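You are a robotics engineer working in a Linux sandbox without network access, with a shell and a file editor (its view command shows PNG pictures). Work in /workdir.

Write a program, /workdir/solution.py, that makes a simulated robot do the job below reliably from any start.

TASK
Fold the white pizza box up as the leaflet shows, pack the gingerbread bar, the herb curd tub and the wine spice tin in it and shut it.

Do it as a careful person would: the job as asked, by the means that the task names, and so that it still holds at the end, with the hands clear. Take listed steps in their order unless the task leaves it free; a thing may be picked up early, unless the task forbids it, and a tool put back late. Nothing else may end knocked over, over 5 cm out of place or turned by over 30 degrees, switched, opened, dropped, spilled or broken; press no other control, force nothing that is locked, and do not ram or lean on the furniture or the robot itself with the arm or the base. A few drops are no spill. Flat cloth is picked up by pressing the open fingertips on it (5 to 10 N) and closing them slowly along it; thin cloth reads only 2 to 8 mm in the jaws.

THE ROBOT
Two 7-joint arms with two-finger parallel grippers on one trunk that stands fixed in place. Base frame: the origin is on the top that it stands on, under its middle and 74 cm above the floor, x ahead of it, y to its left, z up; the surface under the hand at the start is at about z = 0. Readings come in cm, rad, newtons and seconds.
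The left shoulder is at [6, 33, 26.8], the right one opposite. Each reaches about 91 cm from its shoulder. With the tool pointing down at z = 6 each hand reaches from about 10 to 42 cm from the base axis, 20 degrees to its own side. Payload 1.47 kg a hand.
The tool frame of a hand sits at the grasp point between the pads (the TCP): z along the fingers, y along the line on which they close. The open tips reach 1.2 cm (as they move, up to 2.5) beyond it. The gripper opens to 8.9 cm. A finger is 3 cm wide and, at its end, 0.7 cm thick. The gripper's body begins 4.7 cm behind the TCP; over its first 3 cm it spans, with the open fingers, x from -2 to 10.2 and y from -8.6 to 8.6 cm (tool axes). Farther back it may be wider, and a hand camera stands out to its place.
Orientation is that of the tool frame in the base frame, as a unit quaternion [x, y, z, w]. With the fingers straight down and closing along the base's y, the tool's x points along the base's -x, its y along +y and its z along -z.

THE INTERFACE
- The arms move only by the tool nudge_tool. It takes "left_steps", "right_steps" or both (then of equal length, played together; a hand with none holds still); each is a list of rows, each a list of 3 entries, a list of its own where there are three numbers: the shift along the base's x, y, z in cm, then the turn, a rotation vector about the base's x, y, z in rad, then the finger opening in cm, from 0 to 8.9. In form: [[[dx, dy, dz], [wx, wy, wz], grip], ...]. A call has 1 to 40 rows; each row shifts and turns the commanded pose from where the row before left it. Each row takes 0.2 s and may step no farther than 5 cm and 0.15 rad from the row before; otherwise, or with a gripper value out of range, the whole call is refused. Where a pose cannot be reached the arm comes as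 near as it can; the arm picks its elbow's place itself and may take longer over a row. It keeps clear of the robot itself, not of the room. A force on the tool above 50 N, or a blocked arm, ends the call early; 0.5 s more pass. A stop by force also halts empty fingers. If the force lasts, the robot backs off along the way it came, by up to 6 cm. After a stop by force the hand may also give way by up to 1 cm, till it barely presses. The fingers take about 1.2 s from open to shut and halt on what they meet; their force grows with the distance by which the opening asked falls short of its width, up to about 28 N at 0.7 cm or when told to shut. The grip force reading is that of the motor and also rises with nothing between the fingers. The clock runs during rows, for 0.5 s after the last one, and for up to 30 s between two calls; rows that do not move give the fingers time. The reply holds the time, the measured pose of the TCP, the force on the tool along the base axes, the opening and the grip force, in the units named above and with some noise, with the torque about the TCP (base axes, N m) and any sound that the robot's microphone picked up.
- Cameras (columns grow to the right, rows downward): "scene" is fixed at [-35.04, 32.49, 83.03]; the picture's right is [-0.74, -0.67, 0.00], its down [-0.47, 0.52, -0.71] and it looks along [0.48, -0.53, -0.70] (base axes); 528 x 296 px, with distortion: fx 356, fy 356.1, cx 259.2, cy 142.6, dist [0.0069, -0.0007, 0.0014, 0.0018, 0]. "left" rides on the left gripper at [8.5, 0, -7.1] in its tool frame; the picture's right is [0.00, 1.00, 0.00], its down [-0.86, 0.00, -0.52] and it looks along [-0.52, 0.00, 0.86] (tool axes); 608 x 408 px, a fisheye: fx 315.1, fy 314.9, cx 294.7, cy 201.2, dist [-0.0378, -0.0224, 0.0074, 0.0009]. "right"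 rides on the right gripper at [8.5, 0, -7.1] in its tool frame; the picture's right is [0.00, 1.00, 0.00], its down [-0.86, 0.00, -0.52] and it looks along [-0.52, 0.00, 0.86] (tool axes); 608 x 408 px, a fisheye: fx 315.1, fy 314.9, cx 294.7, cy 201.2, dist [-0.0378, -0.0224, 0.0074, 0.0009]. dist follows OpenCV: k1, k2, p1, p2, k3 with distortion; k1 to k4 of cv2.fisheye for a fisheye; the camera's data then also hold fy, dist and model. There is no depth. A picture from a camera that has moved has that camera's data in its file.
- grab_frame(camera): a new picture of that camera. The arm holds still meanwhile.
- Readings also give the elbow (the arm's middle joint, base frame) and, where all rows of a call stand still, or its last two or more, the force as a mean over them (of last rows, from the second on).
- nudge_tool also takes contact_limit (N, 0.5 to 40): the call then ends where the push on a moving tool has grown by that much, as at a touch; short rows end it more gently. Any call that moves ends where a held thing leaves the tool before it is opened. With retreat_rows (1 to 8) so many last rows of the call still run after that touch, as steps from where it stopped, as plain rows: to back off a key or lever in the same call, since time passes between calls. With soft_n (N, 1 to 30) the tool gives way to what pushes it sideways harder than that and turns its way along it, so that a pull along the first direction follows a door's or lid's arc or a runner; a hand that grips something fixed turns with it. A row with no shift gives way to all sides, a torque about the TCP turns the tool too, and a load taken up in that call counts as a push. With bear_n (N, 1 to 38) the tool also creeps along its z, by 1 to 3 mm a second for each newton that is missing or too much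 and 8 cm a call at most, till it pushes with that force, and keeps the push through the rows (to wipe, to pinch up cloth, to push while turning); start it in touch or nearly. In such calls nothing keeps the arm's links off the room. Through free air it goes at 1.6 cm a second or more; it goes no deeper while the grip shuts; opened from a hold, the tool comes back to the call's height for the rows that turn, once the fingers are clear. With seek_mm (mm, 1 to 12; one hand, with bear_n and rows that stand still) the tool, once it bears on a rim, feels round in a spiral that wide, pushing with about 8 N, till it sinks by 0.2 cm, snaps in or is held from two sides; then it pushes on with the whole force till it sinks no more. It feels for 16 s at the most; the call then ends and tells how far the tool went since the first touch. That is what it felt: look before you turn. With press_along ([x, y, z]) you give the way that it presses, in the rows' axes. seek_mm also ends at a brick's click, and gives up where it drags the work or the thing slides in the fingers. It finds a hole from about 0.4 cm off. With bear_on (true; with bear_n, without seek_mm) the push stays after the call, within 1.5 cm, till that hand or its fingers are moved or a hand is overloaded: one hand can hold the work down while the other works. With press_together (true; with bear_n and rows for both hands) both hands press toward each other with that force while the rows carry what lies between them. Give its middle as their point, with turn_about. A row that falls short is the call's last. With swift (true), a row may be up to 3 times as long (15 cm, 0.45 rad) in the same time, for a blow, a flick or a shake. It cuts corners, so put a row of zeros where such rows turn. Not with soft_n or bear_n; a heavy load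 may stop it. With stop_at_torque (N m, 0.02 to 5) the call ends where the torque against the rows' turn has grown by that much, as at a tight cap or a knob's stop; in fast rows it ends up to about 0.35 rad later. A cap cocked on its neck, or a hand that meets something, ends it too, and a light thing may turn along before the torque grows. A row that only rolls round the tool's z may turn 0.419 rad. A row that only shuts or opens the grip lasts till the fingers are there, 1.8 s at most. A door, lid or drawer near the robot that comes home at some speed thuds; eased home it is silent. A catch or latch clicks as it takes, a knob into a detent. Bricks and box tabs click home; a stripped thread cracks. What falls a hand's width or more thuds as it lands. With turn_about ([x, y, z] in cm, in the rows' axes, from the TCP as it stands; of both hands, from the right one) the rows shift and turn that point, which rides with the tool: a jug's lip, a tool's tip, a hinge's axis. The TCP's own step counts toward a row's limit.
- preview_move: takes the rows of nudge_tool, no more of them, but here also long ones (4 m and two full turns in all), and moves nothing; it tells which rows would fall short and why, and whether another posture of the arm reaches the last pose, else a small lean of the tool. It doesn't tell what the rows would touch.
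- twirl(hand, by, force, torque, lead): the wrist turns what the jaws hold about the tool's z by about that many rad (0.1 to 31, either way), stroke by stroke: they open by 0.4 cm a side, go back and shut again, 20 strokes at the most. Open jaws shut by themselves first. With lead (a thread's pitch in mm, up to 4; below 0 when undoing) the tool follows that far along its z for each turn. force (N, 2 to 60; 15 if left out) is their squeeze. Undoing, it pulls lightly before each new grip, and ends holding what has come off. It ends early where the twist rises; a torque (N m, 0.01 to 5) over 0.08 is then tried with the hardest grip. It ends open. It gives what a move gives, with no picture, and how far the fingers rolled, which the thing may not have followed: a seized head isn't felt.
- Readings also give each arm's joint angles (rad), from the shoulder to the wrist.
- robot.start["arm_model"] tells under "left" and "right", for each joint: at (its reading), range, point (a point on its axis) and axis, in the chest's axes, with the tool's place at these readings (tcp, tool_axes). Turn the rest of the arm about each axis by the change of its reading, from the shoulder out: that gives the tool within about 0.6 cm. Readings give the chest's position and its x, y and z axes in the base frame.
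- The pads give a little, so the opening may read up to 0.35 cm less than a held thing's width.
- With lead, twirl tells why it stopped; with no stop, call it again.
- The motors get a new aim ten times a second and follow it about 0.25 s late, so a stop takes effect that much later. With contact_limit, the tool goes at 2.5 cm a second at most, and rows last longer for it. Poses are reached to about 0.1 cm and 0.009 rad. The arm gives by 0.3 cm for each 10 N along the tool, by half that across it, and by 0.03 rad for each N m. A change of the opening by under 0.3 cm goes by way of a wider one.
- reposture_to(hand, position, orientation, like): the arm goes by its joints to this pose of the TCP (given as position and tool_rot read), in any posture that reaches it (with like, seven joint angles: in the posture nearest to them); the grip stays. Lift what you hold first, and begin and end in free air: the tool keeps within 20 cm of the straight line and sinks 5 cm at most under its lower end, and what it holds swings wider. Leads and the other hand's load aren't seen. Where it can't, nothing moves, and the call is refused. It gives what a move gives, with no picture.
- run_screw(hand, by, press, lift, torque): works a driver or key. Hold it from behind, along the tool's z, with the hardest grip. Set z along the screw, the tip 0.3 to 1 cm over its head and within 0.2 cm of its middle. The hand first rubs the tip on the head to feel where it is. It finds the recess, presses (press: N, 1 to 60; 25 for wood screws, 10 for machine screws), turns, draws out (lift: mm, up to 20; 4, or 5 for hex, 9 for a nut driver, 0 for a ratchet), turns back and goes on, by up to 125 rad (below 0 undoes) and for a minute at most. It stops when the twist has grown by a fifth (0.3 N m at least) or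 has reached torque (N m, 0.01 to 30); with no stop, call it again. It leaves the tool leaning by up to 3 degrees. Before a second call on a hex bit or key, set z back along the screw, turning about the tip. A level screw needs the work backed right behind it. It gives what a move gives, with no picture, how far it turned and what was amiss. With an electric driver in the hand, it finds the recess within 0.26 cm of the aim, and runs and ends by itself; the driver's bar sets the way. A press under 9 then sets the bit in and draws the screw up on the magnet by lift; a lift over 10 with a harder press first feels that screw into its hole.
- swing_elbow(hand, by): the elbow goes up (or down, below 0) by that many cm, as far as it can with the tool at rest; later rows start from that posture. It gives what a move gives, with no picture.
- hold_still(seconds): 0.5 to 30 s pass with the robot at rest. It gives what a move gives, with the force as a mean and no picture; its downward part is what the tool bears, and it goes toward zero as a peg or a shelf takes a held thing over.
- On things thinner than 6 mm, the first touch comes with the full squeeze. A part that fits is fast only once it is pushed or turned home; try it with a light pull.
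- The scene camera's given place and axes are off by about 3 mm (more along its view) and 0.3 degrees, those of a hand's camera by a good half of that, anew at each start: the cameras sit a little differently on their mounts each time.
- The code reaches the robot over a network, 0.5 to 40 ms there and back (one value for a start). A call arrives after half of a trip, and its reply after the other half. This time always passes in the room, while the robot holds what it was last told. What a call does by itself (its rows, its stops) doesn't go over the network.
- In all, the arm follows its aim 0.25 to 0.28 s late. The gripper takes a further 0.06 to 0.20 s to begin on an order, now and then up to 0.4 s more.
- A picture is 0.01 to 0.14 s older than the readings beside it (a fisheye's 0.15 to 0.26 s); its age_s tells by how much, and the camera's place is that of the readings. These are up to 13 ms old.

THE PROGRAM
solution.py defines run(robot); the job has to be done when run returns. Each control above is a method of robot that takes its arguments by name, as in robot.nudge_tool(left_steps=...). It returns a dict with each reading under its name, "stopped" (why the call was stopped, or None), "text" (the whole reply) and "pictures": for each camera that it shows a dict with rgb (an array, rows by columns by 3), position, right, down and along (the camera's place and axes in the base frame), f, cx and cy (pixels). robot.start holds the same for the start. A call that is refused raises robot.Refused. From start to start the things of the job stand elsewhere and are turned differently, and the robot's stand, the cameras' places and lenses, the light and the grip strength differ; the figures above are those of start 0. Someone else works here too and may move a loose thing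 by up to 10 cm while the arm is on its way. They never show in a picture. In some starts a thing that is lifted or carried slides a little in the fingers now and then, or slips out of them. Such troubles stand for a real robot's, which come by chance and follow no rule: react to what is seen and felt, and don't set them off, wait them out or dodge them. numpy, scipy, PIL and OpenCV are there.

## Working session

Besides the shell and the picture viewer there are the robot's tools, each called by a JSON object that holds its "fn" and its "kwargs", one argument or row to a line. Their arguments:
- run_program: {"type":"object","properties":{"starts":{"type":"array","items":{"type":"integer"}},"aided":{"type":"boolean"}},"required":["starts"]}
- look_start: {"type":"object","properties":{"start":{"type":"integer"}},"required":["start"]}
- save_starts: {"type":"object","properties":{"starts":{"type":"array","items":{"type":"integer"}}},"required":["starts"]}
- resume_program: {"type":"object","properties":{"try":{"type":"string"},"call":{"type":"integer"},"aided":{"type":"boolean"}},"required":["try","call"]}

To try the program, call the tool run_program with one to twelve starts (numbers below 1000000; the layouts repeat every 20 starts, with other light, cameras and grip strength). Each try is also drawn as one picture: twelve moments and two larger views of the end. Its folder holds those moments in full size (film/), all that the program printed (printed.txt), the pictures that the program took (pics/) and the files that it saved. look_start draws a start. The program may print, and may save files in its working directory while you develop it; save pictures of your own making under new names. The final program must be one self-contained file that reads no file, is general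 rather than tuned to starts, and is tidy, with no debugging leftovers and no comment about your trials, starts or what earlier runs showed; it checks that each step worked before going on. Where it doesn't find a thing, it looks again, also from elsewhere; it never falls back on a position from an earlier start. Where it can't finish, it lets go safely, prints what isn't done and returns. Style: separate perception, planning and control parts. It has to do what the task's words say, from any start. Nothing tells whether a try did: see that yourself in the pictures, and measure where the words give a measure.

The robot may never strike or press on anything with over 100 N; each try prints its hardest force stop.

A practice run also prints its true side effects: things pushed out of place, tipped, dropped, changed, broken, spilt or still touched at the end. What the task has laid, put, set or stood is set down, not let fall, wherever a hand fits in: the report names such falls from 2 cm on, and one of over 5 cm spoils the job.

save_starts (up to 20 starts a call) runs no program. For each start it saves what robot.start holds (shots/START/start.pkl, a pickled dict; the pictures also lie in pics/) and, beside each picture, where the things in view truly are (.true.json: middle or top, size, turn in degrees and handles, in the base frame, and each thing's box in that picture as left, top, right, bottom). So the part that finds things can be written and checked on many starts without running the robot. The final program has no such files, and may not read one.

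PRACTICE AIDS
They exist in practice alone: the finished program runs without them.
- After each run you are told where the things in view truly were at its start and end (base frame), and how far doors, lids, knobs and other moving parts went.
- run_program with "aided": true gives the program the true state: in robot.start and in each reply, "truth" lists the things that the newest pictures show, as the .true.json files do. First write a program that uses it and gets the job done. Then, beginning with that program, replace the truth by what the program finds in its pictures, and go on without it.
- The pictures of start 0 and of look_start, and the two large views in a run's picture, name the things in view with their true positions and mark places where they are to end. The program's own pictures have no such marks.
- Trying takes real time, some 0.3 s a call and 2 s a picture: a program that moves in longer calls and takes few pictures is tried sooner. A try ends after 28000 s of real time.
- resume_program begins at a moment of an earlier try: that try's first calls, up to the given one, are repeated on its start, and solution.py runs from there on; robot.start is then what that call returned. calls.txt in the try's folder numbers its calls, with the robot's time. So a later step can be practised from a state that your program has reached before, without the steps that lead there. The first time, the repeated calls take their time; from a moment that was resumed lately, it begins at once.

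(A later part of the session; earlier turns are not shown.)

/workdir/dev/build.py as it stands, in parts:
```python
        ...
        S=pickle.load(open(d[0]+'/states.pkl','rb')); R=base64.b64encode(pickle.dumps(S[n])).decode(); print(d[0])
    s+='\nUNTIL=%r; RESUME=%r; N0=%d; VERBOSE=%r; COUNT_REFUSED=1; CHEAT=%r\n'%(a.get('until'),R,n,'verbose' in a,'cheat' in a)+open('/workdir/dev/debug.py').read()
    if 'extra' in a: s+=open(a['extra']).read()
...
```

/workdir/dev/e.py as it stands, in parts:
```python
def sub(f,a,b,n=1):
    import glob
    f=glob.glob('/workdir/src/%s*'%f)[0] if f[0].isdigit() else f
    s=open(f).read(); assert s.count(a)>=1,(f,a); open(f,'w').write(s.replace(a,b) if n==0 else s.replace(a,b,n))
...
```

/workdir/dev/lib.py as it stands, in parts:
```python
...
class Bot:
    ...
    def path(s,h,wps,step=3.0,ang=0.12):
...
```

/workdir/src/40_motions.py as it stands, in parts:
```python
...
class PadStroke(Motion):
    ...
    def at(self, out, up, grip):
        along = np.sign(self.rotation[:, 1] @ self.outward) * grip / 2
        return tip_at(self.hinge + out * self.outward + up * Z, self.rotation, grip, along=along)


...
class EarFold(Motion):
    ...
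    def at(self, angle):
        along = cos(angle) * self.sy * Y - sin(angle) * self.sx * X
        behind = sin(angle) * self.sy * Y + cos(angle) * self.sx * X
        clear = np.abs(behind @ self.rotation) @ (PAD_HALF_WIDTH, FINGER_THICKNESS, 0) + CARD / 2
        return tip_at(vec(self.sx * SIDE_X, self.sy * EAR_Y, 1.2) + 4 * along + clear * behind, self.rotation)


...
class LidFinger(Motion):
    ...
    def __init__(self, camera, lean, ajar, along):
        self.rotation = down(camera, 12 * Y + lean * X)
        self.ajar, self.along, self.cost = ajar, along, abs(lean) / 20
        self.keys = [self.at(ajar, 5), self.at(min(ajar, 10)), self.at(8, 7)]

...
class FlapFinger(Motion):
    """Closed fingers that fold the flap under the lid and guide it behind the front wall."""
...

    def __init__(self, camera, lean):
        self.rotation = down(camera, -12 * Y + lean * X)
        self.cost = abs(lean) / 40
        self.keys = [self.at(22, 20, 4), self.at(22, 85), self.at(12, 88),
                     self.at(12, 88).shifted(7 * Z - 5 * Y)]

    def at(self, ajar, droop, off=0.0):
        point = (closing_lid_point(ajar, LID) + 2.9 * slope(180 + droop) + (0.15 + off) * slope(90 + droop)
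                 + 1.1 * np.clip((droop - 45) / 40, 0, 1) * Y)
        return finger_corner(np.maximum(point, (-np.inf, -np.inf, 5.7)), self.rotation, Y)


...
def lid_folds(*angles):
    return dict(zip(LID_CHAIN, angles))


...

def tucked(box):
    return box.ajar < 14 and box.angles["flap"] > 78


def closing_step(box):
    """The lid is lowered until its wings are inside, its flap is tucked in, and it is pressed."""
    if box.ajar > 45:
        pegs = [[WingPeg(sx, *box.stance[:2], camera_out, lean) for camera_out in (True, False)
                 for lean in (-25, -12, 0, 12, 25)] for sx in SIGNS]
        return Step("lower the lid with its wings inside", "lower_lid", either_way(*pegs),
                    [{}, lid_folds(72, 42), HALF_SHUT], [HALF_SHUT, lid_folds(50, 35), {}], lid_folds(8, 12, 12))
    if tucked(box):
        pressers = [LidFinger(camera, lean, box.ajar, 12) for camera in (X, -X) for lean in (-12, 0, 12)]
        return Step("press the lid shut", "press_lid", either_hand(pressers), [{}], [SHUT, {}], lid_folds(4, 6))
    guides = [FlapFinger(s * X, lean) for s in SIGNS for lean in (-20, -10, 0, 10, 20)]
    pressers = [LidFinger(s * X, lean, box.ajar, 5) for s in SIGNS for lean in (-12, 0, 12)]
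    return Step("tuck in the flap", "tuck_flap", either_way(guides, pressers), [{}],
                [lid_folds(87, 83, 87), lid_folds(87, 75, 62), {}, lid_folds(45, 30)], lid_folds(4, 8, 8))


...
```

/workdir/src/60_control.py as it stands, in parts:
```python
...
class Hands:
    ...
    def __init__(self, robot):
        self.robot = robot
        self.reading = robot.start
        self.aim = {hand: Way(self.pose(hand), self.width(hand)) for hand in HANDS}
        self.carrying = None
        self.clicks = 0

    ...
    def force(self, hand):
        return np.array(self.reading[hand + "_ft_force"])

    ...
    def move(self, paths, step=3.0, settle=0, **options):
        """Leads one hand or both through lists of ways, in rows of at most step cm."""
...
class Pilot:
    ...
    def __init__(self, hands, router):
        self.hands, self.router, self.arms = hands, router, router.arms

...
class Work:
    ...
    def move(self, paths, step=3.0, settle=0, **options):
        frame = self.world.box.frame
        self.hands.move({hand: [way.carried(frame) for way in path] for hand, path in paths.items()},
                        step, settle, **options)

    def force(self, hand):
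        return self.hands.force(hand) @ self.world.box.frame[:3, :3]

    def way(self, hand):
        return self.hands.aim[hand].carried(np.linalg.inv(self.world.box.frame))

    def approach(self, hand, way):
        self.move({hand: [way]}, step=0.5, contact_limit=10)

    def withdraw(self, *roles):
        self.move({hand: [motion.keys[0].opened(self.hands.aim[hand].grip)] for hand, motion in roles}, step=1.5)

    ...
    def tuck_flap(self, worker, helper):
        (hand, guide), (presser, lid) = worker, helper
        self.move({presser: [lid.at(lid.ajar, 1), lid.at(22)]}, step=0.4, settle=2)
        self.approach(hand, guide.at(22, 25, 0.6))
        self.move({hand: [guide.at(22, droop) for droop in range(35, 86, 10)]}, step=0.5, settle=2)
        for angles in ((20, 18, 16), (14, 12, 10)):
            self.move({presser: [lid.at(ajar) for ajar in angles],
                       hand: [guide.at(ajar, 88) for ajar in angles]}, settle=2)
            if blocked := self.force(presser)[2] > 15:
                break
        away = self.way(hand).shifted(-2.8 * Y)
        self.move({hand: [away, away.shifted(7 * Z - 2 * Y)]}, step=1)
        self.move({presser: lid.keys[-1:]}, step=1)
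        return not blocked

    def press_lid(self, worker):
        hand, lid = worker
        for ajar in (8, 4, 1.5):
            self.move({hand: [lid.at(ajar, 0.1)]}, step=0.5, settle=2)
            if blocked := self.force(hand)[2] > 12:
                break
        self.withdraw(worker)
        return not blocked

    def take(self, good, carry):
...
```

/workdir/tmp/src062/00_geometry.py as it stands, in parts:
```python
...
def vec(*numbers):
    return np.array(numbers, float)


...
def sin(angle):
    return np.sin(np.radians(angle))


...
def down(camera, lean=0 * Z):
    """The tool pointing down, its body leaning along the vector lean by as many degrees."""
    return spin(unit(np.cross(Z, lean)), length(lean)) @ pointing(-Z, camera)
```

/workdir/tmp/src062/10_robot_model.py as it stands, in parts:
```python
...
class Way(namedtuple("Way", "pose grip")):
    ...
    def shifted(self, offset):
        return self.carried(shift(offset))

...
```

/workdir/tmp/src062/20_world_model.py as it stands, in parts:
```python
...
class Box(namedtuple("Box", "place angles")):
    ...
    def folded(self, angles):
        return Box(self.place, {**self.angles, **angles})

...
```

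```bash
cd /workdir; cat dev/e.py; cat > tmp/ed.py <<'E'
import sys; sys.path.insert(0,'/workdir/dev')
from e import *
sub('40','''    def __init__(self, camera, lean):
        self.rotation = down(camera, -12 * Y + lean * X)
        self.cost = abs(lean) / 40
        self.keys = [self.at(22, 20, 4), self.at(22, 85), self.at(12, 88),
                     self.at(12, 88).shifted(7 * Z - 5 * Y)]
''','''    def __init__(self, camera, lean, ajar):
        self.rotation = down(camera, -12 * Y + lean * X)
        self.ajar, self.cost = ajar, abs(lean) / 20
        self.lowest = vec(-np.inf, -np.inf, 6.0 + 1.2 * abs(sin(lean)))
        self.keys = [self.at(ajar, 20, 4), self.at(ajar, 85), self.at(8, 88),
                     self.at(8, 88).shifted(7 * Z - 5 * Y)]
''')
sub('40','np.maximum(point, (-np.inf, -np.inf, 5.7))','np.maximum(point, self.lowest)')
sub('40','self.at(min(ajar, 10)), self.at(8, 7)]','self.at(4), self.at(8, 7)]')
sub('40','''def tucked(box):
    return box.ajar < 14 and box.angles["flap"] > 78
''','''def tucked(box):
    return box.ajar < 11 and box.angles["flap"] > 78
''')
sub('40','if box.ajar > 45:','if box.ajar > 55:')
sub('40','FlapFinger(s * X, lean) for s','FlapFinger(s * X, lean, min(box.ajar, 22)) for s')
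sub('40','[lid_folds(87, 83, 87), lid_folds(87, 75, 62), {}, lid_folds(45, 30)], lid_folds(4, 8, 8))','[lid_folds(88, 85, 91), lid_folds(86, 80, 88), lid_folds(87, 72, 62), {}, lid_folds(45, 30)],\n                lid_folds(4, 6, 8))')
sub('60','''        self.move({presser: [lid.at(lid.ajar, 1), lid.at(22)]}, step=0.4, settle=2)
        self.approach(hand, guide.at(22, 25, 0.6))
        self.move({hand: [guide.at(22, droop) for droop in range(35, 86, 10)]}, step=0.5, settle=2)
        for angles in ((20, 18, 16), (14, 12, 10)):
            self.move({presser: [lid.at(ajar) for ajar in angles],
                       hand: [guide.at(ajar, 88) for ajar in angles]}, settle=2)
            if blocked := self.force(presser)[2] > 15:
                break
        away = self.way(hand).shifted(-2.8 * Y)
        self.move({hand: [away, away.shifted(7 * Z - 2 * Y)]}, step=1)
''','''        held = min(lid.ajar - 4, 22)
        self.move({presser: [lid.at(lid.ajar, 1), lid.at(held)]}, step=0.4, settle=2)
        self.approach(hand, guide.at(guide.ajar, 25, 0.6))
        self.move({hand: [guide.at(guide.ajar, droop) for droop in range(35, 86, 10)]}, step=0.5, settle=2)
        for lowest in (16, 10, 4):
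            angles = lowest + vec(4, 2, 0)
            self.move({presser: [lid.at(min(ajar, held)) for ajar in angles],
                       hand: [guide.at(min(ajar, guide.ajar), 88) for ajar in angles]}, settle=2)
            if blocked := self.force(presser)[2] > 18:
                break
        away = self.way(hand).shifted(0.6 * Z - 2 * Y)
        self.move({hand: [away, away.shifted(6.4 * Z - 3 * Y)]}, step=0.6)
''')
sub('60','''            if blocked := self.force(hand)[2] > 12:
                break
        self.withdraw(worker)
''','''            if blocked := self.force(hand)[2] > 12:
                self.world.box = self.world.box.folded({"flap": 75})
                break
        self.withdraw(worker)
''')
E
python3 tmp/ed.py; grep -n "Ld=\|lid" runs/062_start13/log.txt | tail -20 | cut -c1-150; sed -n 612,620p runs/062_start13/all.txt >/dev/null; grep -n "==" runs/062_start13/log.txt | tail -12;  grep -n "==" runs/062_start8/log.txt | tail -12; cat dev/build.py
```

```text
def sub(f,a,b,n=1):
    import glob
    f=glob.glob('/workdir/src/%s*'%f)[0] if f[0].isdigit() else f
    s=open(f).read(); assert s.count(a)>=1,(f,a); open(f,'w').write(s.replace(a,b) if n==0 else s.replace(a,b,n))
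def between(f,a,b,new):
    """replace from the start of a up to (not including) b"""
    import glob
    f=glob.glob('/workdir/src/%s*'%f)[0] if f[0].isdigit() else f
    s=open(f).read(); i=s.index(a); j=s.index(b,i+1) if b else len(s); open(f,'w').write(s[:i]+new+s[j:])
39:#435   slide L:SideGrip to [ 20.  -8. 270.] c0.6+0.1 
41:#477   saw [ 19.9  -8.  269.5] BW=30(32) Ld=20(16) RW=66(64)
54:#552 == lower the lid with its wings inside t1007
55:#552   slide R:SideGrip to [ 22.   8. 180.] c0.5+1.2 
57:#593   saw [ 22.3   8.2 178.5] BW=77(80) Ld=62(58) F=54(58)
60:#612   saw [ 22.5  10.2 180.5] moved [0.2 2.  2. ] BW=84(86) Ld=83(80) F=89(88)
61:#612 == press the lid shut t1110
62:#625   saw [ 22.5  10.1 180.5] IW=99(89) BW=84(86) Ld=83(80)
64:#625 == press the lid shut t1128
65:#639   saw [ 22.5  10.2 180.5] IW=99(89) BW=84(86) Ld=83(80)
67:#639 == press the lid shut t1144
68:#653   saw [ 22.5  10.2 180.5] IW=99(88) BW=84(86) Ld=83(80)
70:#653 == press the lid shut t1162
71:#667   saw [ 22.5  10.2 180.8] IW=99(87) BW=84(86) Ld=83(80)
73:#667 == press the lid shut t1179
74:#681   saw [ 22.5  10.2 180.8] IW=99(87) BW=84(86) Ld=83(80)
76:#681 == press the lid shut t1197
77:#695   saw [ 22.5  10.2 180.8] IW=99(87) BW=84(86) Ld=83(80)
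79:#695 !! Stopped, as pressing the lid shut does not succeed. Not done: pressing the lid shut.
80:#695 END cpu 147 real 1668 FW=89 WT=92 BW=86 Ld=80 F=88 LS=91 RS=90 RW=88
38:#435 == fold in the right wing t804
42:#477 == pack gingerbread bar
46:#502 == pack herb curd tub
50:#529 == pack wine spice tin
54:#552 == lower the lid with its wings inside t1007
59:#593 == tuck in the flap t1074
61:#612 == press the lid shut t1110
64:#625 == press the lid shut t1128
67:#639 == press the lid shut t1144
70:#653 == press the lid shut t1162
73:#667 == press the lid shut t1179
76:#681 == press the lid shut t1197
49:#509 == crease the lid and fold in the flap t942
52:#537 == fold in the left wing t993
56:#580 == fold in the right wing t1068
58:#608 == pack gingerbread bar
62:#632 == pack herb curd tub
69:#676 == pack wine spice tin
75:#717 == lower the lid with its wings inside t1309
77:#738 == tuck in the flap t1341
79:#757 == tuck in the flap t1377
84:#776 == tuck in the flap t1408
89:#794 == tuck in the flap t1438
94:#813 == press the lid shut t1469
"""build.py [final] [until=NAME] [resume=RUNDIR:CALL] [verbose]"""
import sys,glob,pickle,base64
a=dict(x.split('=',1) if '=' in x else (x,1) for x in sys.argv[1:])
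s=''.join(open(f).read() for f in sorted(glob.glob('/workdir/src/*.py')))
if 'final' not in a:
    R,n=None,0
    if 'resume' in a:
        d,n=a['resume'].split(':'); n=int(n); d=glob.glob('/workdir/runs/%s*'%d); assert len(d)==1,d
        S=pickle.load(open(d[0]+'/states.pkl','rb')); R=base64.b64encode(pickle.dumps(S[n])).decode(); print(d[0])
    s+='\nUNTIL=%r; RESUME=%r; N0=%d; VERBOSE=%r; COUNT_REFUSED=1; CHEAT=%r\n'%(a.get('until'),R,n,'verbose' in a,'cheat' in a)+open('/workdir/dev/debug.py').read()
    if 'extra' in a: s+=open(a['extra']).read()
compile(s,'solution.py','exec'); open('/workdir/solution.py','w').write(s); print(len(s.split('\n')),'lines')
```

```bash
cd /workdir; ls runs | tail -22 | tr '\n' ' '; cat dev/mk.sh; cat dev/mock.py 2>/dev/null | head -120
```

```text
050_start1 051_start1 052_start1 053_start1 054_start13 054_start16 054_start2 054_start4 054_start9 055_start1 056_start1 057_start1 057_start3 058_start1 058_start3 059_start1 060_start0 060_start5 061_start0 061_start5 062_start13 062_start8 #!/bin/bash
# mk.sh "layouts a" "layouts b" thr
cd /workdir; export OMP_NUM_THREADS=1 OPENBLAS_NUM_THREADS=1
python3 dev/mock.py "$1" $3 > tmp/m0.txt 2>&1 &  python3 dev/mock.py "$2" $3 > tmp/m1.txt 2>&1; wait
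cat tmp/m0.txt tmp/m1.txt | awk '!s[$0]++' | sed 's/  */ /g; s/\[ /[/g; s/np.float64//g; s/np.int64//g' | cut -c1-${4:-400}
"""Kinematic dry run of the whole job: mock.py "(layouts)" [explain threshold]"""
import sys,glob,time; sys.path.insert(0,'dev')
exec(compile(''.join(open(f).read() for f in sorted(glob.glob('src/*.py'))),'solution.py','exec'))
from layouts import L
np.set_printoptions(precision=1,suppress=True,linewidth=200)
src=open('dev/plan1.py').read(); exec(src[src.index('def desc'):src.index('def main')])
THR=float(sys.argv[2]) if len(sys.argv)>2 else 99
class Fake:
    class Refused(Exception): pass
    def __init__(s,d):
        s.start=d; s.r={k:v for k,v in d.items() if k!='pictures'}; s.r.update(stopped=None,text=''); s.n=0
        s.arms={h:Arm(d['arm_model'][h],vec(0,0,26.8)) for h in HANDS}
    def put(s,h,P,q=None):
        s.r[h+'_position']=P[:3,3]; s.r[h+'_tool_rot']=Rotation.from_matrix(P[:3,:3]).as_quat(); s.r[h+'_joint angles']=s.arms[h].solve(P)[0] if q is None else q
    def nudge_tool(s,**k):
        s.n+=1
        for h in HANDS:
            if h+'_steps' in k:
                P=pose(Rotation.from_quat(s.r[h+'_tool_rot']).as_matrix(),s.r[h+'_position'])
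                for d,w,g in k[h+'_steps']:
                    assert length(np.array(d))<5 and length(np.array(w))<.15 and 0<=g<=8.9
                    P=pose(Rotation.from_rotvec(w).as_matrix()@P[:3,:3],P[:3,3]+d)
                s.put(h,P); s.r[h+'_width']=g
        return dict(s.r)
    def reposture_to(s,hand,position,orientation,like):
        s.n+=1; s.put(hand,pose(Rotation.from_quat(orientation).as_matrix(),position),np.array(like)); return dict(s.r)
def terms(R,hand,balls,obstacle):
    room=R.world.room; c,r=balls; o=''
    for n,f,sl in (('leaf',room.leaflet_gap,slice(None)),('wall',room.wall_gap,slice(None)),('mast',room.mast_gap,slice(None)),('ped',room.pedestal_gap,Arm.BEFORE_ELBOW)):
        g=(f(c[...,sl,:])-r[sl]).reshape(-1,len(r[sl])); o+=' %s %.1f%s'%(n,g.min(),tuple(map(int,np.unravel_index(g.argmin(),g.shape))))
    return o+' box %.1f other %.1f wrist %.1f'%(R.clearance.box_gap(balls).min(),ball_gap(balls,obstacle).min(),length((c[...,Arm.WRIST,:]-R.arms[hand].shoulder)[...,:2]).min())
def dry(s):
    T,d=L(s); robot=Fake(d); job=Job(robot); w=job.world; out=[]; t0=time.time(); lo=job.lookout
    pl=lambda n:vec(*T[n]['centre'][:2],T[n]['yaw']%360)
    follow=job.pilot._follow
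    def _follow(hand,routes):
        r=routes[0]
        if r.cost>8: out.append('~%s%.0f'%(hand[0],r.cost))
        job.vias=getattr(job,'vias',0)+len(r.postures)-1
        if r.cost>THR:
            arm=job.router.arms[hand]; path=np.linspace([arm.solve(r.lift.pose)[0],*r.postures[:-1]],r.postures,17).transpose(1,0,2).reshape(-1,7)
            print('  route',hand,'%.0f'%r.cost,job.hands.pose(hand)[:3,3],r.lift.pose[:3,3],r.drop.pose[:3,3],path[0],path[-1],terms(job.router,hand,arm.balls(path,0),job.pilot.balls(other(hand))),'| other at',job.hands.pose(other(hand))[:3,3])
        follow(hand,routes)
    job.pilot._follow=_follow
    job.sights=[]
    def sight():
        P=w.box.corners; job.sights.append([(in_picture(job.hands.pose(h),P)&~hidden(apply(job.hands.pose(h),np.array([CAMERA_MOUNT])),P,job.pilot.balls(other(h)))).mean() for h in HANDS])
    def inspect(outcomes=({},),doubts=()):
        w.box=w.box.folded(outcomes[0]); job.pilot.overlook(w.box.corners); sight()
    lo.inspect=inspect; lo.confirm_box=lambda:None; lo.confirm_good=lo.confirm_release=lambda *a:None
    plan=job.stager.plan
    def _plan(step,later,may,*a):
        p=plan(step,later,may,*a); c=p.cost-(p.slide.cost if p.slide else 0)
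        if p.in_the_way: return p
        if p.slide:
            out.append('>%d,%d,%d(%.0f)'%(*p.slide.places[-1],p.slide.cost))
            if p.slide.cost>THR: explain_slide(job.stager.clearance,p.slide,w.box)
        else:
            out.append('%s%s%.0f'%((step.action or 'pk')[-4:].strip('_'),p.cast[0][0][0].upper(),c))
            if c>THR: explain(job.stager.clearance,step,p.cast,w.box.place,w.box)
        return p
    job.stager.plan=_plan
    def act(*cast):
        job.work.move({h:[m.keys[0] if isinstance(m,Press) else m.keys[-1]] for h,m in cast}); return True
    for n in 'peel fold_side fold_ear roll_front raise_lid lift_lid bend_lid fold_wing lower_lid tuck_flap press_lid'.split(): setattr(job.work,n,act)
    def slide(sl):
        w.box=Box(sl.places[-1],w.box.angles); job.work.move({h:[m.keys[0].opened(0)] for h,m in sl.cast})
    job.work.slide=slide; job.work.take=lambda *a:None
    def bring(good,c):
        job.hands.move({c.pick.hand:c.path+[c.release.shifted(7*Z)]}); P=c.release.pose@np.linalg.inv(grasp_on(good,c.pick.pitch).pose)
        w.loose[good]=vec(*P[:2,3],np.degrees(np.arctan2(P[1,0],P[0,0]))*(good is BAR)); out.append('%s%s:%d,%d(%.0f)'%(good.name[:1],c.pick.hand[0].upper(),*P[:2,3],c.cost))
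    job.work.bring=bring
    carry=job.router.carry
    def _carry(good,picks,goals,floor):
        c=carry(good,picks,goals,floor)
        if c.cost>THR and len(picks)==1 and c.pick.cost<20:
            h=c.pick.hand; arm=job.router.arms[h]; q,ok=arm.solve(np.array([p.pose for p in c.path])); b=arm.balls(q,good.width)
            load=apply(np.array([p.pose for p in c.path])@np.linalg.inv(grasp_on(good,c.pick.pitch).pose),good_rim(good))
            print('  carry',s,good.name,'%.0f'%c.cost,c.pick,'npicks',len(picks),w.loose[good],'box',w.box.place,'to',c.release.pose[:3,3],'strain',Clearance.strain(q).max().round(1),'ok',ok.all(),'j7',q[::6,6],terms(job.router,h,b,(np.zeros((1,3))-99,vec(1))),'load %.1f'%job.stager.clearance.box_gap((load,0)).min(),'goods',[round(float(ball_gap(b,good_balls(*e)).min()),1) for e in w.goods(good)])
        return c
    job.router.carry=_carry
    try:
        w.room.table=find_table(lo.views(d['pictures'].values())); job.pilot.raise_hands(); job.pilot.overlook(Pilot.AHEAD)
        w.room.leaflet=pl('leaflet'); w.box=Box(pl('white pizza box'),dict.fromkeys(PANELS,0)); w.loose={g:pl(g.name) for g in GOODS}
        inspect(); job.run()
    except Trouble as t: out.append('FAIL %s'%t)
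    print(s,'%.0fs'%(time.time()-t0),'v%d'%job.vias,'sight %.2f %.2f'%(np.mean(job.sights),np.max(job.sights,1).min()),' '.join(out),flush=True)
for s in eval(sys.argv[1]): dry(s)
```

```bash
cd /workdir; sed -n 1,142p src/50_planner.py
```

```text
# ======================================================================================
# Planning: where the box is to lie, which hand does what, and how the hands get there
# ======================================================================================

CLASH = 20.0


def penalty(gap, wanted):
    """The cost of a gap that is narrower than wanted; one that closes costs a CLASH more."""
    return 5 * np.maximum(wanted - gap, 0) ** 2 + CLASH * (gap < 0.1)


def beyond(value, soft, hard):
    """The cost of a value that passes a soft limit on its way to a hard one."""
    share = (value - soft) / (hard - soft)
    return 3 * np.maximum(share, 0) ** 2 + CLASH * (share > 1)


def ball_gap(first, second):
    """The least gap between two sets of balls, each given as centres and radii."""
    (a, a_radii), (b, b_radii) = first, second
    square = ((a * a).sum(-1)[..., :, None] + (b * b).sum(-1)[..., None, :]
              - 2 * a @ np.swapaxes(b, -1, -2))
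    return (np.sqrt(np.abs(square)) - np.add.outer(a_radii, b_radii)).min((-1, -2))


def hidden(eye, points, balls):
    """For each point, whether one of the balls is in the way from an eye (1 x 3) to it."""
    centres, radii = balls
    along = unit(points - eye) @ np.swapaxes(centres - eye, -1, -2)
    return ((along > 0) & ((length(centres - eye) ** 2 - radii ** 2)[..., None, :] < along ** 2)).any(-1)


def merged(balls):
    """One set of balls from the sets of several moments."""
    centres, radii = balls
    return centres.reshape(*centres.shape[:-3], -1, 3), np.tile(radii, centres.shape[-3])


def swept(ways):
    """The balls that a hand fills at any of these ways."""
    centres, radii = hand_balls([way.grip for way in ways])
    return merged((apply(np.array([way.pose for way in ways]), centres), radii))


class Clearance:
    """Rates postures of the arms and places of the box: 0 is easy, and CLASH or more won't do."""

    def __init__(self, world, arms):
        self.world, self.arms = world, arms

    @staticmethod
    def strain(joints):
        """The cost of joints near their limits, and of a wrist that is nearly straight."""
        _, _, _, elbow, roll, pitch, turn = np.moveaxis(np.abs(joints), -1, 0)
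        return (beyond(elbow, 2.85, 3.08) + beyond(roll, 1.7, 2.4) + beyond(turn, 2.6, 2.95)
                + beyond(pitch, 0.5, 0.2) + beyond(pitch, 2.1, 2.6))

    def in_room(self, hand, balls):
        """The cost of an arm's balls against the room and the robot's own stand."""
        (centres, radii), room = balls, self.world.room

        def gap(distance, part=slice(None)):
            return (distance(centres[..., part, :]) - radii[part]).min(-1)

        return (beyond(length((centres[..., Arm.WRIST, :] - self.arms[hand].shoulder)[..., :2]), 14, 9)
                + penalty(gap(room.leaflet_gap), 2) + penalty(gap(room.wall_gap), 2)
                + penalty(gap(room.mast_gap), 1.5) + penalty(gap(room.pedestal_gap, Arm.BEFORE_ELBOW), 1.5)
                + penalty(gap(lambda points: points[..., 2], Arm.BEHIND_FINGERS), 1))

    def track(self, hand, ways, frames=np.eye(4)):
        """The cost of a run of ways, carried by each of the frames, and the balls at each way."""
        poses = frames[..., None, :, :] @ np.array([way.pose for way in ways])
        return self.run(hand, poses, [way.grip for way in ways])

    def run(self, hand, poses, grips):
        """The cost of going through a run of poses, and the balls at each of them."""
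        joints, reached = self.arms[hand].solve(poses)
        balls = self.arms[hand].balls(joints, grips)
        cost = self.strain(joints) + self.in_room(hand, balls) + 3 * CLASH * ~reached
        jump = np.abs(np.diff(joints, axis=-2)).max((-1, -2), initial=0)
        return cost.max(-1) + CLASH * (jump > 2.6), balls

    def box_gap(self, balls):
        (centres, radii), box = balls, self.world.box
        if box is None:
            return np.full(centres.shape[:-2], np.inf)
        return (box.gap(apply(np.linalg.inv(box.frame), centres)) - radii).min(-1)

    def among_things(self, balls, but=None):
        """The cost of balls against the box and the loose goods, leaving out one of these."""
        return penalty(self.box_gap(balls), 1) + sum(
            penalty(ball_gap(balls, good_balls(*each)), 0.8) for each in self.world.goods(but))

    def within_box(self, motion, shapes):
        """The cost of a motion against the panels that it is not meant to touch."""
        centres, radii = balls = swept(motion.keys)
        gaps = [(shape.gap(centres, motion.touches) - radii).min() for shape in shapes]
        if isinstance(motion, Press):
            gaps += [ball_gap(balls, good_balls(*each)) for each in self.world.packed.items()]
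        return penalty(min(gaps) + 0.4, 0.9)

    def lying(self, shape, frames):
        """The cost of the box against the room, and its outline as balls, for each frame.

        Card that lies flat slides under the robot's stand, but nothing may meet the leaflet.
        """
        room, outline = self.world.room, shape.outline()
        points = apply(frames, outline)
        stand, raised = np.minimum(room.mast_gap(points), room.pedestal_gap(points)), outline[:, 2] > 0.8
        cost = (penalty(np.minimum(room.leaflet_gap(points), room.wall_gap(points)).min(-1), 1.5)
                + penalty(stand[..., raised].min(-1, initial=9), 1.5)
                + 0.1 * np.maximum(-stand.min(-1), 0) + 3 * ~room.on_top(points).all(-1))
        return cost, (points, np.full(len(outline), 0.8))

    def intruders(self, balls):
        """For each loose good, whether these balls come too near it."""
        flags = [ball_gap(balls, good_balls(*each)) < 0.7 for each in self.world.goods()]
        return np.stack(flags, -1) if flags else np.zeros(balls[0].shape[:-2] + (0,), bool)


def crowding(balls):
    """The cost of the balls of one hand or two against each other."""
    return penalty(ball_gap(*balls), 1.5) if len(balls) == 2 else np.zeros(balls[0][0].shape[:-2])


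Slide = namedtuple("Slide", "cost cast places balls")
Plan = namedtuple("Plan", "cost cast slide in_the_way balls")


class Stager:
    """Chooses for a step its cast and the box's place, and how the box is slid there.

    Places are chosen from a grid before the robot, with an eye to the steps that are to follow.
    """

    SLIDE_COST = 4.0
    PARK_COST = 2.0
    GRID = grid(np.arange(12, 35, 2), np.arange(-24, 29, 4), np.arange(0, 360, 15))
```

```bash
cd /workdir; sed -n 142,454p src/50_planner.py
```

```text
    def __init__(self, clearance):
        self.clearance, self.world = clearance, clearance.world
        self.ratings, self.failures = {}, []

    def plan(self, step, later, may_slide, toll=lambda: 0):
        """Later is a list of the steps to come, each with the box as it will find it.

        Toll gives any further cost of the step with the box where the world then has it.
        """
        box = self.world.box
        places = box.place[None]
        costs, casts = self._rate(step, box, places)
        best, slide = 0, None
        if may_slide and box.ajar > 45:
            ahead = self._ahead(later)
            efforts = self._effort(places, self.GRID)[0]
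            totals = self._rating(step, box) + ahead + efforts + self._setback(step, self.GRID)
            here = self._setback(step, places)[0] + toll() + ahead[efforts.argmin()]
            if costs[0] + here > totals.min():
                short = np.argsort(totals)[:60]
                places = np.vstack([places, self.GRID[short]])
                costs, casts = self._rate(step, box, places)
                others = ahead[short] + self._setback(step, places[1:])
                best, slide = self._choose(places, costs + np.r_[here, others], toll)
        frame = on_table(places[best])
        balls = [self.clearance.lying(box.folded(shape), frame)[1] for shape in step.shapes]
        balls += [swept([key.carried(frame) for key in motion.keys]) for _, motion in casts[best]]
        balls += slide.balls if slide else []
        flags = np.any([self.clearance.intruders(each) for each in balls], 0)
        return Plan(costs[best] + (slide.cost if slide else 0), casts[best], slide,
                    [good for (good, _), flag in zip(self.world.goods(), flags) if flag], balls)

    def _effort(self, starts, goals):
        """What it costs at least to slide the box from each start to each goal."""
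        offsets = goals - starts[:, None]
        return self.SLIDE_COST + 0.025 * length(offsets[..., :2]) + 0.012 * np.abs(wrap(offsets[..., 2]))

    def _rating(self, step, box):
        """The cost of a step at each place of the grid; the box turns far only with its lid up."""
        if step.name not in self.ratings:
            near = np.abs(wrap(self.GRID[:, 2] - box.place[2])) <= (135 if box.height_of("flap") > 6 else 50)
            near[near] = self.clearance.lying(box, on_table(self.GRID[near]))[0] < CLASH
            self.ratings[step.name] = np.full(len(self.GRID), 10 * CLASH)
            self.ratings[step.name][near] = self._rate(step, box, self.GRID[near])[0]
        return self.ratings[step.name]

    def _ahead(self, later):
        """For each place of the grid, the least cost of all later steps from there."""
        ahead = np.zeros(len(self.GRID))
        for step, box in reversed(later):
            ahead = ahead + self._rating(step, box)
            if box.ajar > 45:
                goals = np.argsort(ahead)[:100]
                ahead = np.minimum(ahead, (self._effort(self.GRID, self.GRID[goals]) + ahead[goals]).min(1))
        return ahead

    def _choose(self, places, costs, toll):
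        """The index of the best place, the first being the present one, and the slide to it."""
        totals = costs + self._effort(places[:1], places)[0]
        best, slide, least, rated = 0, None, costs[0], []
        for index in np.argsort(totals[1:]) + 1:
            fresh = all(np.abs((places[index] - each) / (5, 5, 10)).max() > 1 for each in rated)
            if totals[index] < least and fresh:
                rated.append(places[index])
                candidate = self._slide(places[index])
                with self.world.supposing(places[index]):
                    total = totals[index] + candidate.cost + toll()
                if total < least:
                    best, slide, least = index, candidate, total
        return best, slide

    def failed(self, step):
        """Notes that a step went wrong, so that it is next tried at another place."""
        self.failures.append((step.name, self.world.box.place))

    def _setback(self, step, places):
        costs = np.zeros(len(places))
        for place in [place for name, place in self.failures if name == step.name]:
            costs += 2.5 * (self._effort(place[None], places)[0] < self.SLIDE_COST + 0.2)
        return costs

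    def _rate(self, step, box, places):
        """For each place, the cost of the best cast of a step, and that cast.

        The two arms are tested against each other only where all else is hopeful.
        """
        clearance, frames = self.clearance, on_table(places)
        shapes = [box.folded(shape) for shape in step.shapes]
        lying = [clearance.lying(shape, frames) for shape in shapes]
        covered = np.any([clearance.intruders(balls) for _, balls in lying], 0)
        casts, cast_costs = self._handy(step.casts, shapes)
        tracks, met = {}, {}
        for role in {role for cast in casts for role in cast}:
            tracks[role], balls = clearance.track(role[0], role[1].keys, frames)
            met[role] = covered | clearance.intruders(merged(balls))
        bounds = cast_costs[:, None] + np.max([cost for cost, _ in lying], 0) + [
            sum(tracks[role] for role in cast) + self.PARK_COST * np.any([met[role] for role in cast], 0).sum(-1)
            for cast in casts]
        costs, chosen = np.full(len(places), np.inf), bounds.argmin(0)
        hopeful = (bounds < bounds.min() + 8) | (np.arange(len(places)) == 0)
        for index in np.argsort(bounds.min(1)):
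            at = np.flatnonzero(hopeful[index] & (bounds[index] < costs - 0.1))
            if len(at):
                exact = bounds[index, at] + crowding([merged(clearance.track(hand, motion.keys, frames[at])[1])
                                                      for hand, motion in casts[index]])
                chosen[at[exact < costs[at]]] = index
                costs[at] = np.minimum(costs[at], exact)
        return np.where(np.isinf(costs), bounds.min(0) + CLASH, costs), [casts[index] for index in chosen]

    def _handy(self, casts, shapes):
        """The casts whose hands best fit the box and each other, and their costs at any place."""
        motions = {motion for cast in casts for _, motion in cast}
        own = {motion: motion.cost + self.clearance.within_box(motion, shapes) for motion in motions}
        hands = {motion: swept(motion.keys) for motion in motions}
        costs = np.array([sum(own[motion] for _, motion in cast) for cast in casts])
        kept = costs + [crowding([hands[motion] for _, motion in cast]) for cast in casts] < costs.min() + 6
        kept |= not kept.any()
        return list(itertools.compress(casts, kept)), costs[kept]

    def _slide(self, goal):
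        """The best way to slide the box to a place, straight or in a bow."""
        clearance, box = self.clearance, self.world.box
        share = np.linspace(0, 1, 13)[:, None]
        bows = grid((0, -4, 4), (0, -8, 8), (0, -15, 15))
        offset = np.r_[goal[:2] - box.place[:2], wrap(goal[2] - box.place[2])]
        paths = box.place + share * offset + bows[:, None] * np.sin(np.pi * share)
        lying, (outlines, radii) = clearance.lying(box, on_table(paths))
        costs = (np.maximum(lying - lying[:, :1], 0).max(1) + np.abs(bows) @ (0.04, 0.04, 0.02)
                 + self.PARK_COST * clearance.intruders((outlines, radii)).any(1).sum(-1))
        kept = np.argsort(costs)[:3]
        frames = on_table(paths[kept, ::3])
        casts, cast_costs = self._handy(sliding_casts(box, offset[2]), [box])
        tracks, arms = {}, {}
        for role in {role for cast in casts for role in cast}:
            hand, motion = role
            ends = clearance.track(hand, motion.keys, frames[0, [0, -1]])[0].max()
            along, arms[role] = clearance.run(hand, frames @ motion.keys[-1].pose, 0)
            tracks[role] = np.maximum(ends, along)
        totals = [costs[kept] + cost + sum(tracks[role] for role in cast)
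                  + crowding([arms[role] for role in cast]).max(1) for cast, cost in zip(casts, cast_costs)]
        cast, path = np.unravel_index(np.argmin(totals), np.shape(totals))
        return Slide(totals[cast][path], casts[cast], paths[kept[path]], [merged((outlines[kept[path]], radii))])


Route = namedtuple("Route", "cost lift postures drop balls")
Pick = namedtuple("Pick", "cost hand turn pitch")
Carry = namedtuple("Carry", "cost pick hover grasp path release spot")


class Router:
    """Finds the ways of one hand through the air, past any balls that stand for the other arm."""

    LOW, HIGH = 3.2, 6.0
    BESIDE = np.vstack([grid((-26, -19, 19, 26), (-12, -2, 8), [0]), grid((-9, 0, 9), [-18], [0])])
    DETOUR = vec(0.5, 0.7, 0, 0.7, 0.6, 0.7, 0)

    def __init__(self, clearance):
        self.clearance, self.world, self.arms = clearance, clearance.world, clearance.arms

    def _passing(self, hand, balls, obstacles=(), but=None):
        return (self.clearance.in_room(hand, balls) + self.clearance.among_things(balls, but)
                + sum(penalty(ball_gap(balls, each), 2.5) for each in obstacles))

    def routes(self, hand, joints, start, goal, obstacles):
        """Routes, the best first: straight to lift, by the joints to drop, and straight to goal.

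        Where no single swing of the joints is free, it is made in two, by way of another posture.
        """
        arm, grip = self.arms[hand], max(start.grip, goal.grip)
        (rising, lifts, firsts), (sinking, drops, lasts) = (
            self._legs(hand, end, grip, obstacles) for end in (start, goal))
        firsts[0] = joints
        swing = partial(self._swing, hand, grip, obstacles)
        costs = rising[:, None] + swing(firsts[:, None], lasts) + sinking
        options = [(costs[a, b], a, b, [lasts[b]]) for a, b in np.ndindex(costs.shape)]
        if costs.min() > 5:
            share = np.random.default_rng(0).uniform(-1, 1, (150, 7))
            vias = (firsts[1] + lasts[1]) / 2 + share * (self.DETOUR + np.abs(firsts[1] - lasts[1]) / 2)
            vias[:, 2] = 0
            vias = vias[(vias[:, 3] > 0.5) & (vias[:, 5] > 0.5) & (Clearance.strain(vias) < 1)]
            out = rising[:, None] + swing(firsts[:, None], vias)
            back = sinking[:, None] + swing(vias, lasts[:, None])
            options += [(1 + out[a, v] + back[b, v], a, b, [vias[v], lasts[b]])
                        for v, (a, b) in enumerate(zip(out.argmin(0), back.argmin(0)))]
        routes = []
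        for cost, a, b, postures in sorted(options, key=lambda option: option[0])[:8]:
            path = np.linspace([firsts[a], *postures[:-1]], postures, 10).reshape(-1, 7)
            routes.append(Route(cost, lifts[a], postures, drops[b], merged(arm.balls(path, grip))))
        return routes

    def _legs(self, hand, end, grip, obstacles):
        """Ways that lie straight off the end of a route, with their costs and their postures."""
        outward = np.sign(self.arms[hand].shoulder[1]) * Y
        offsets = np.array([0 * Z, 8 * Z, 18 * Z, 8 * Z + 12 * outward, 10 * Z - 8 * X, 10 * Z + 8 * X])
        poses = np.array([between(end.pose, end.shifted(offset).pose, 4) for offset in offsets])
        costs, balls = self.clearance.run(hand, poses, grip)
        costs += 0.05 * length(offsets) + self._passing(hand, balls, obstacles).max(1)
        costs[0] = 0
        return costs, [end.shifted(offset) for offset in offsets], self.arms[hand].solve(poses[:, -1])[0]

    def _swing(self, hand, grip, obstacles, first, last):
        """The cost of going evenly from the joint angles first to those of last."""
        arm, path = self.arms[hand], np.linspace(first, last, 15)
        tips = arm.links(path)[1][..., :3, 3]
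        chord = unit(tips[-1] - tips[0])
        off_line = length(np.cross(tips - tips[0], chord)).max(0)
        sag = np.minimum(tips[0], tips[-1])[..., 2] - tips[..., 2].min(0)
        costs = self._passing(hand, arm.balls(path[1:], grip), obstacles)
        return (costs.max(0) + costs.mean(0) - costs[-1] + 0.1 * np.abs(last - first).max(-1)
                + (beyond(off_line, 15, 20) + beyond(sag, 3, 5)) / 4)

    def viewpoint(self, hand, joints, points, obstacles, other_eye=None):
        """A way from which the hand's camera sees points from above, and leaves them in the other's sight."""
        side, target = np.sign(self.arms[hand].shoulder[1]), (points.min(0) + points.max(0)) / 2
        offsets = grid((0, -5, 5, 10, 16), (22, 16, 10, 0, -10, 30, 40, 50), (45, 52))
        ways = [viewing(target * (1, 1, 0) + offset * (1, side, 1), target, top)
                for top in (X, -X, Y, -Y) for offset in offsets]
        poses = np.array([way.pose for way in ways])
        costs, (centres, radii) = self.clearance.run(hand, poses[:, None], 0)
        costs += self._passing(hand, (centres[:, 0], radii + 1.5), obstacles)
        costs += 0.25 * np.abs(self.arms[hand].solve(poses)[0] - joints).max(-1)
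        unseen = ~in_picture(poses, points)
        for balls in obstacles:
            unseen |= hidden(apply(poses, np.array([CAMERA_MOUNT])), points, balls)
        if other_eye is not None:
            costs += 6 * hidden(other_eye, points, (centres[:, 0], radii)).mean(-1)
        return ways[np.argmin(costs + 6 * unseen.mean(-1) + np.tile(0.12 * length(offsets - offsets[0]), 4))]

    def picks(self, good):
        """The handy ways to take hold of a good where it stands, the best first."""
        place, picks = self.world.loose[good], []
        turns = np.arange(0, 360, 180 if good is BAR else 15)
        frames = on_table(place + np.outer(turns, Z))
        for hand, pitch in itertools.product(HANDS, (0, -12, 12, -24, 24)):
            grasp = grasp_on(good, pitch).opened(good.width + 2.5)
            costs, balls = self.clearance.track(hand, [grasp.shifted(7 * Z), grasp], frames)
            costs = costs + self.clearance.among_things(merged(balls), good) + abs(pitch) / 30
            costs += 0.02 * length(place[:2] - self.arms[hand].shoulder[:2])
            picks += [Pick(cost, hand, turn, pitch) for cost, turn in zip(costs, turns)]
        best = {}
        for pick in sorted(picks):
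            best.setdefault((pick.hand, pick.pitch, pick.turn // 120), pick)
        return [pick for pick in best.values() if pick.cost < min(picks).cost + 5]

    def _room_at(self, good, spots, needed):
        """The cost of standing a good at each spot, clear of the needed balls."""
        room, box = self.world.room, self.world.box
        balls = spots[:, None] * (1, 1, 0) + Z, vec(good.length / 2)
        others = [good_balls(*each) for each in self.world.goods(good)]
        others += [self.clearance.lying(box, box.frame)[1], room.stand_balls(), *needed]
        gaps = np.min([ball_gap(balls, each) for each in others] + [room.leaflet_gap(balls[0][:, 0]) - 8], 0)
        return penalty(gaps / 3, 1.5) + CLASH * ~room.on_top(spots, 8)

    def parking_spots(self, good, needed):
        """Free spots far out on the good's side of the table."""
        place = self.world.loose[good]
        spots = grid(np.arange(14, 55, 4), np.sign(place[1]) * np.arange(24, 62, 4), [0])
        reach = np.min([length(spots - arm.shoulder * (1, 1, 0)) for arm in self.arms.values()], 0)
        costs = (self._room_at(good, spots, needed) + beyond(reach, 28, 20)
                 + 0.1 * np.maximum(52 - np.abs(spots[:, 1]), 0) + 0.02 * length(spots - place * (1, 1, 0)))
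        return spots[np.argsort(costs)[:4]]

    def carry(self, good, picks, goals, floor):
        """The best way to carry a good to one of the goals; it is lifted no higher than needed."""
        def least(pick, goal):
            end = grasp_on(good, pick.pitch).carried(on_table(goal))
            return pick.cost + self.clearance.track(pick.hand, [end])[0]

        hopeful = sorted(itertools.product(picks, goals), key=lambda pair: least(*pair))[:12]
        return min((self._carry(good, *pair, floor) for pair in hopeful), key=lambda carry: carry.cost)

    def packing(self, good, picks):
        """The carry into the box, or else to a spot beside it from which that is easier."""
        box = self.world.box
        direct = self.carry(good, picks, [box.to_base(good.berth + turn * Z) for turn in (0, 180)], CARD)
        if direct.cost < 9:
            return direct
        spots = np.array([box.to_base(spot) for spot in self.BESIDE])
        costs = self._room_at(good, spots, []) + CLASH * (length((spots - self.world.loose[good])[:, :2]) < 3)
        costs += np.min([self.clearance.track(hand, [grasp_on(good, 0)], on_table(spots + turn * Z))[0]
                         for hand in HANDS for turn in (0, 180)], 0)
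        goals = [spot + turn * Z for spot in spots[costs < min(costs.min() + 2, 9)] for turn in (0, 180)]
        relay = self.carry(good, picks, goals, 0.0) if goals else direct
        return relay if relay.cost + 5 < direct.cost else direct

    def parking(self, good, picks, needed):
        goals = [spot + yaw * Z for spot in self.parking_spots(good, needed) for yaw in range(0, 360, 90)]
        return self.carry(good, picks, goals, 0.0)

    def _carry(self, good, pick, goal, floor):
        start = self.world.loose[good] + pick.turn * Z
        share, turn = np.linspace(0, 1, 25)[:, None], wrap(goal[2] - start[2])
        bows = grid((0, -7, 7, -15, 15, -25, 25), (0.6, 1, 1.7), (turn, turn - np.copysign(360, turn)))
        chord = (goal - start) * (1, 1, 0)
        width, timing, turns = bows.T[..., None, None]
        paths = (start + share * chord + width * np.sin(np.pi * share ** timing) * unit(np.cross(Z, chord))
                 + turns * np.clip(1.5 * share ** timing - 0.1, 0, 1) * Z)
        frames, grasp = shift(self.LOW * Z) @ on_table(paths), grasp_on(good, pick.pitch)
        rim = good_rim(good)
        near = self.clearance.box_gap((apply(frames, rim), 0)) < 2.5
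        frames[..., 2, 3] += (self.HIGH - self.LOW) * maximum_filter1d(near, 3, axis=1)
        costs, balls = self.clearance.run(pick.hand, frames @ grasp.pose, good.width)
        load, room = apply(frames, rim), self.world.room
        passing = (self._passing(pick.hand, balls, but=good) + penalty(self.clearance.box_gap((load, 0)), 0.7)
                   + penalty(np.minimum.reduce([room.leaflet_gap(load), room.mast_gap(load),
                                                room.pedestal_gap(load)]).min(-1), 2))
        costs = pick.cost + costs + passing.max(1) + np.abs(bows - Y) @ (0.04, 0.1, 0.005) + 0.1 * near.sum(1)
        best = costs.argmin()
        first = grasp.carried(on_table(start))
        return Carry(costs[best], pick, first.shifted(7 * Z).opened(good.width + 2.5), first,
                     [grasp.carried(frame).opened(0) for frame in frames[best]],
                     grasp.carried(shift(floor * Z) @ on_table(paths[best, -1])), vec(*goal[:2], floor))
```

```bash
cd /workdir; time dev/mk.sh "(16,10)" "(9,4)" 8 420
```

```text
 route left 73 [18.4 34.7 37.2] [18.4 34.7 37.2] [16.2 -11.5 17.8] [-0.7 -0.7 0. 2.3 0.3 2.2 2.5] [1.3 0. 0. 2.2 -0. 1. 1.5] leaf 14.7(33, 18) wall 22.1(33, 13) mast -1.2(26, 17) ped 0.7(16, 7) box 92.0 other 1.0 wrist 13.6 | other at [26.1 7.4 44.2]
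Could not lift the left side, as there is no free way for the left hand.
16 45s v12 sight 0.99 0.97 ~l73 ~l73 ~l73 ~l73 ~l73 ~l73 FAIL folding the left side does not succeed
 carry 10 gingerbread bar 213 Pick(cost=(2.465783602879072), hand='right', turn=(0), pitch=24) npicks 1 [8.5 -56.4 238. ] box [22. 12. 255.] to [26.8 11.7 3.4] strain 25.7 ok True j7 [0.3 -0.2 -0.1 -0.2 -0.1] leaf 3.3(7, 18) wall 1.5(0, 20) mast 9.8(17, 8) ped 0.1(7, 0) box 1.5 other 148.7 wrist 12.1 load 1.0 goods [12.4, 26.6]
 carry 10 gingerbread bar 36 Pick(cost=(2.465783602879072), hand='right', turn=(0), pitch=24) npicks 1 [8.5 -56.4 238. ] box [22. 12. 255.] to [13.6 -11.7 3.1] strain 1.8 ok True j7 [0.3 0.2 0.4 0.5 -0. ] leaf 15.9(24, 9) wall 1.5(0, 20) mast 0.4(21, 18) ped 3.5(18, 21) box 5.2 other 141.3 wrist 16.6 load 12.8 goods [30.3, 50.9]
10 71s v1 sight 0.95 0.90 peelR3 sideL1 >26,0,150(0) peelR3 sideR2 wL:34,52(1) >34,24,135(0) earL0 earL1 earR0 earR1 peelL0 rontL1 >26,8,165(1) lidR2 lidR2 lidR2 >22,12,255(0) wingL0 wingR1 pkR0 gR:13,-12(36) pkR0 gL:26,10(2) pkR1 hR:18,9(3) pkR1 wL:20,15(3) lidL1 flapL2 lidL0
 carry 9 gingerbread bar 133 Pick(cost=(2.078925179830821), hand='right', turn=(0), pitch=24) npicks 1 [3. -48.8 220. ] box [18. 12. 255.] to [22.8 11.7 3.4] strain 24.8 ok True j7 [0.3 0. -0.1 -0.1 -0.1] leaf 5.4(9, 18) wall 9.9(1, 20) mast 8.8(17, 8) ped 1.3(6, 17) box 0.9 other 145.8 wrist 12.9 load 1.0 goods [16.2, 18.8]
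 carry 9 gingerbread bar 17 Pick(cost=(2.078925179830821), hand='right', turn=(0), pitch=24) npicks 1 [3. -48.8 220. ] box [18. 12. 255.] to [19.2 -14.3 3.1] strain 3.0 ok True j7 [0.3 -0.2 -0.5 -0.4 -0.2] leaf 0.8(10, 18) wall 6.1(2, 20) mast 11.0(24, 8) ped 3.6(14, 23) box 3.4 other 145.8 wrist 15.1 load 11.6 goods [21.7, 39.6]
 carry 9 herb curd tub 9 Pick(cost=(4.622018022576982), hand='left', turn=(345), pitch=0) npicks 1 [0.4 10. 58. ] box [18. 12. 255.] to [14.9 9.4 3.3] strain 2.5 ok True j7 [2.6 2.6 2.6 2.7 2.5] leaf 15.9(24, 9) wall 40.8(24, 9) mast 1.9(0, 5) ped 4.3(3, 23) box 1.5 other 177.7 wrist 15.6 load 0.8 goods [29.4]
 carry 9 herb curd tub 9 Pick(cost=(4.622018022576982), hand='left', turn=(345), pitch=0) npicks 1 [0.4 10. 58. ] box [18. 12. 255.] to [30.6 28.3 3. ] strain 2.3 ok True j7 [2.6 2.3 2.1 1.9 1.5] leaf 10.9(16, 9) wall 25.1(24, 9) mast 1.9(0, 5) ped 4.1(4, 23) box 1.0 other 177.7 wrist 15.4 load 0.8 goods [8.2]
9 51s v1 sight 0.96 0.97 >16,-8,165(1) peelR2 sideR3 wL:42,36(1) >24,12,165(1) peelR2 sideR1 earL1 >20,-3,165(0) earL3 earR4 >24,12,150(1) earR1 peelL0 rontL2 >20,4,180(5) lidR1 lidR2 lidR1 >18,12,255(0) wingL0 wingR1 pkR0 gR:18,-15(17) pkR0 gL:22,10(3) pkR1 hL:14,9(9) pkR1 wL:16,15(3) >32,28,300(0) lidL2 flapR0 lidR0
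Could not pack the gingerbread bar, as there is no room to carry the gingerbread bar.
4 90s v0 sight 0.95 0.82 >28,0,165(1) peelL1 sideL0 peelR1 sideR1 earL0 earL2 >30,8,165(0) earR0 earR0 peelL0 rontL1 lidR0 lidR1 lidR1 >26,8,255(0) wingL0 wingR0 pkR0 pkR0 >34,16,255(0) pkR0 gR:38,14(8) pkR1 hR:30,13(4) pkR1 wR:32,19(3) lidL0 flapR0 lidL0
real	2m21.621s
user	4m6.850s
sys	0m6.782s
```

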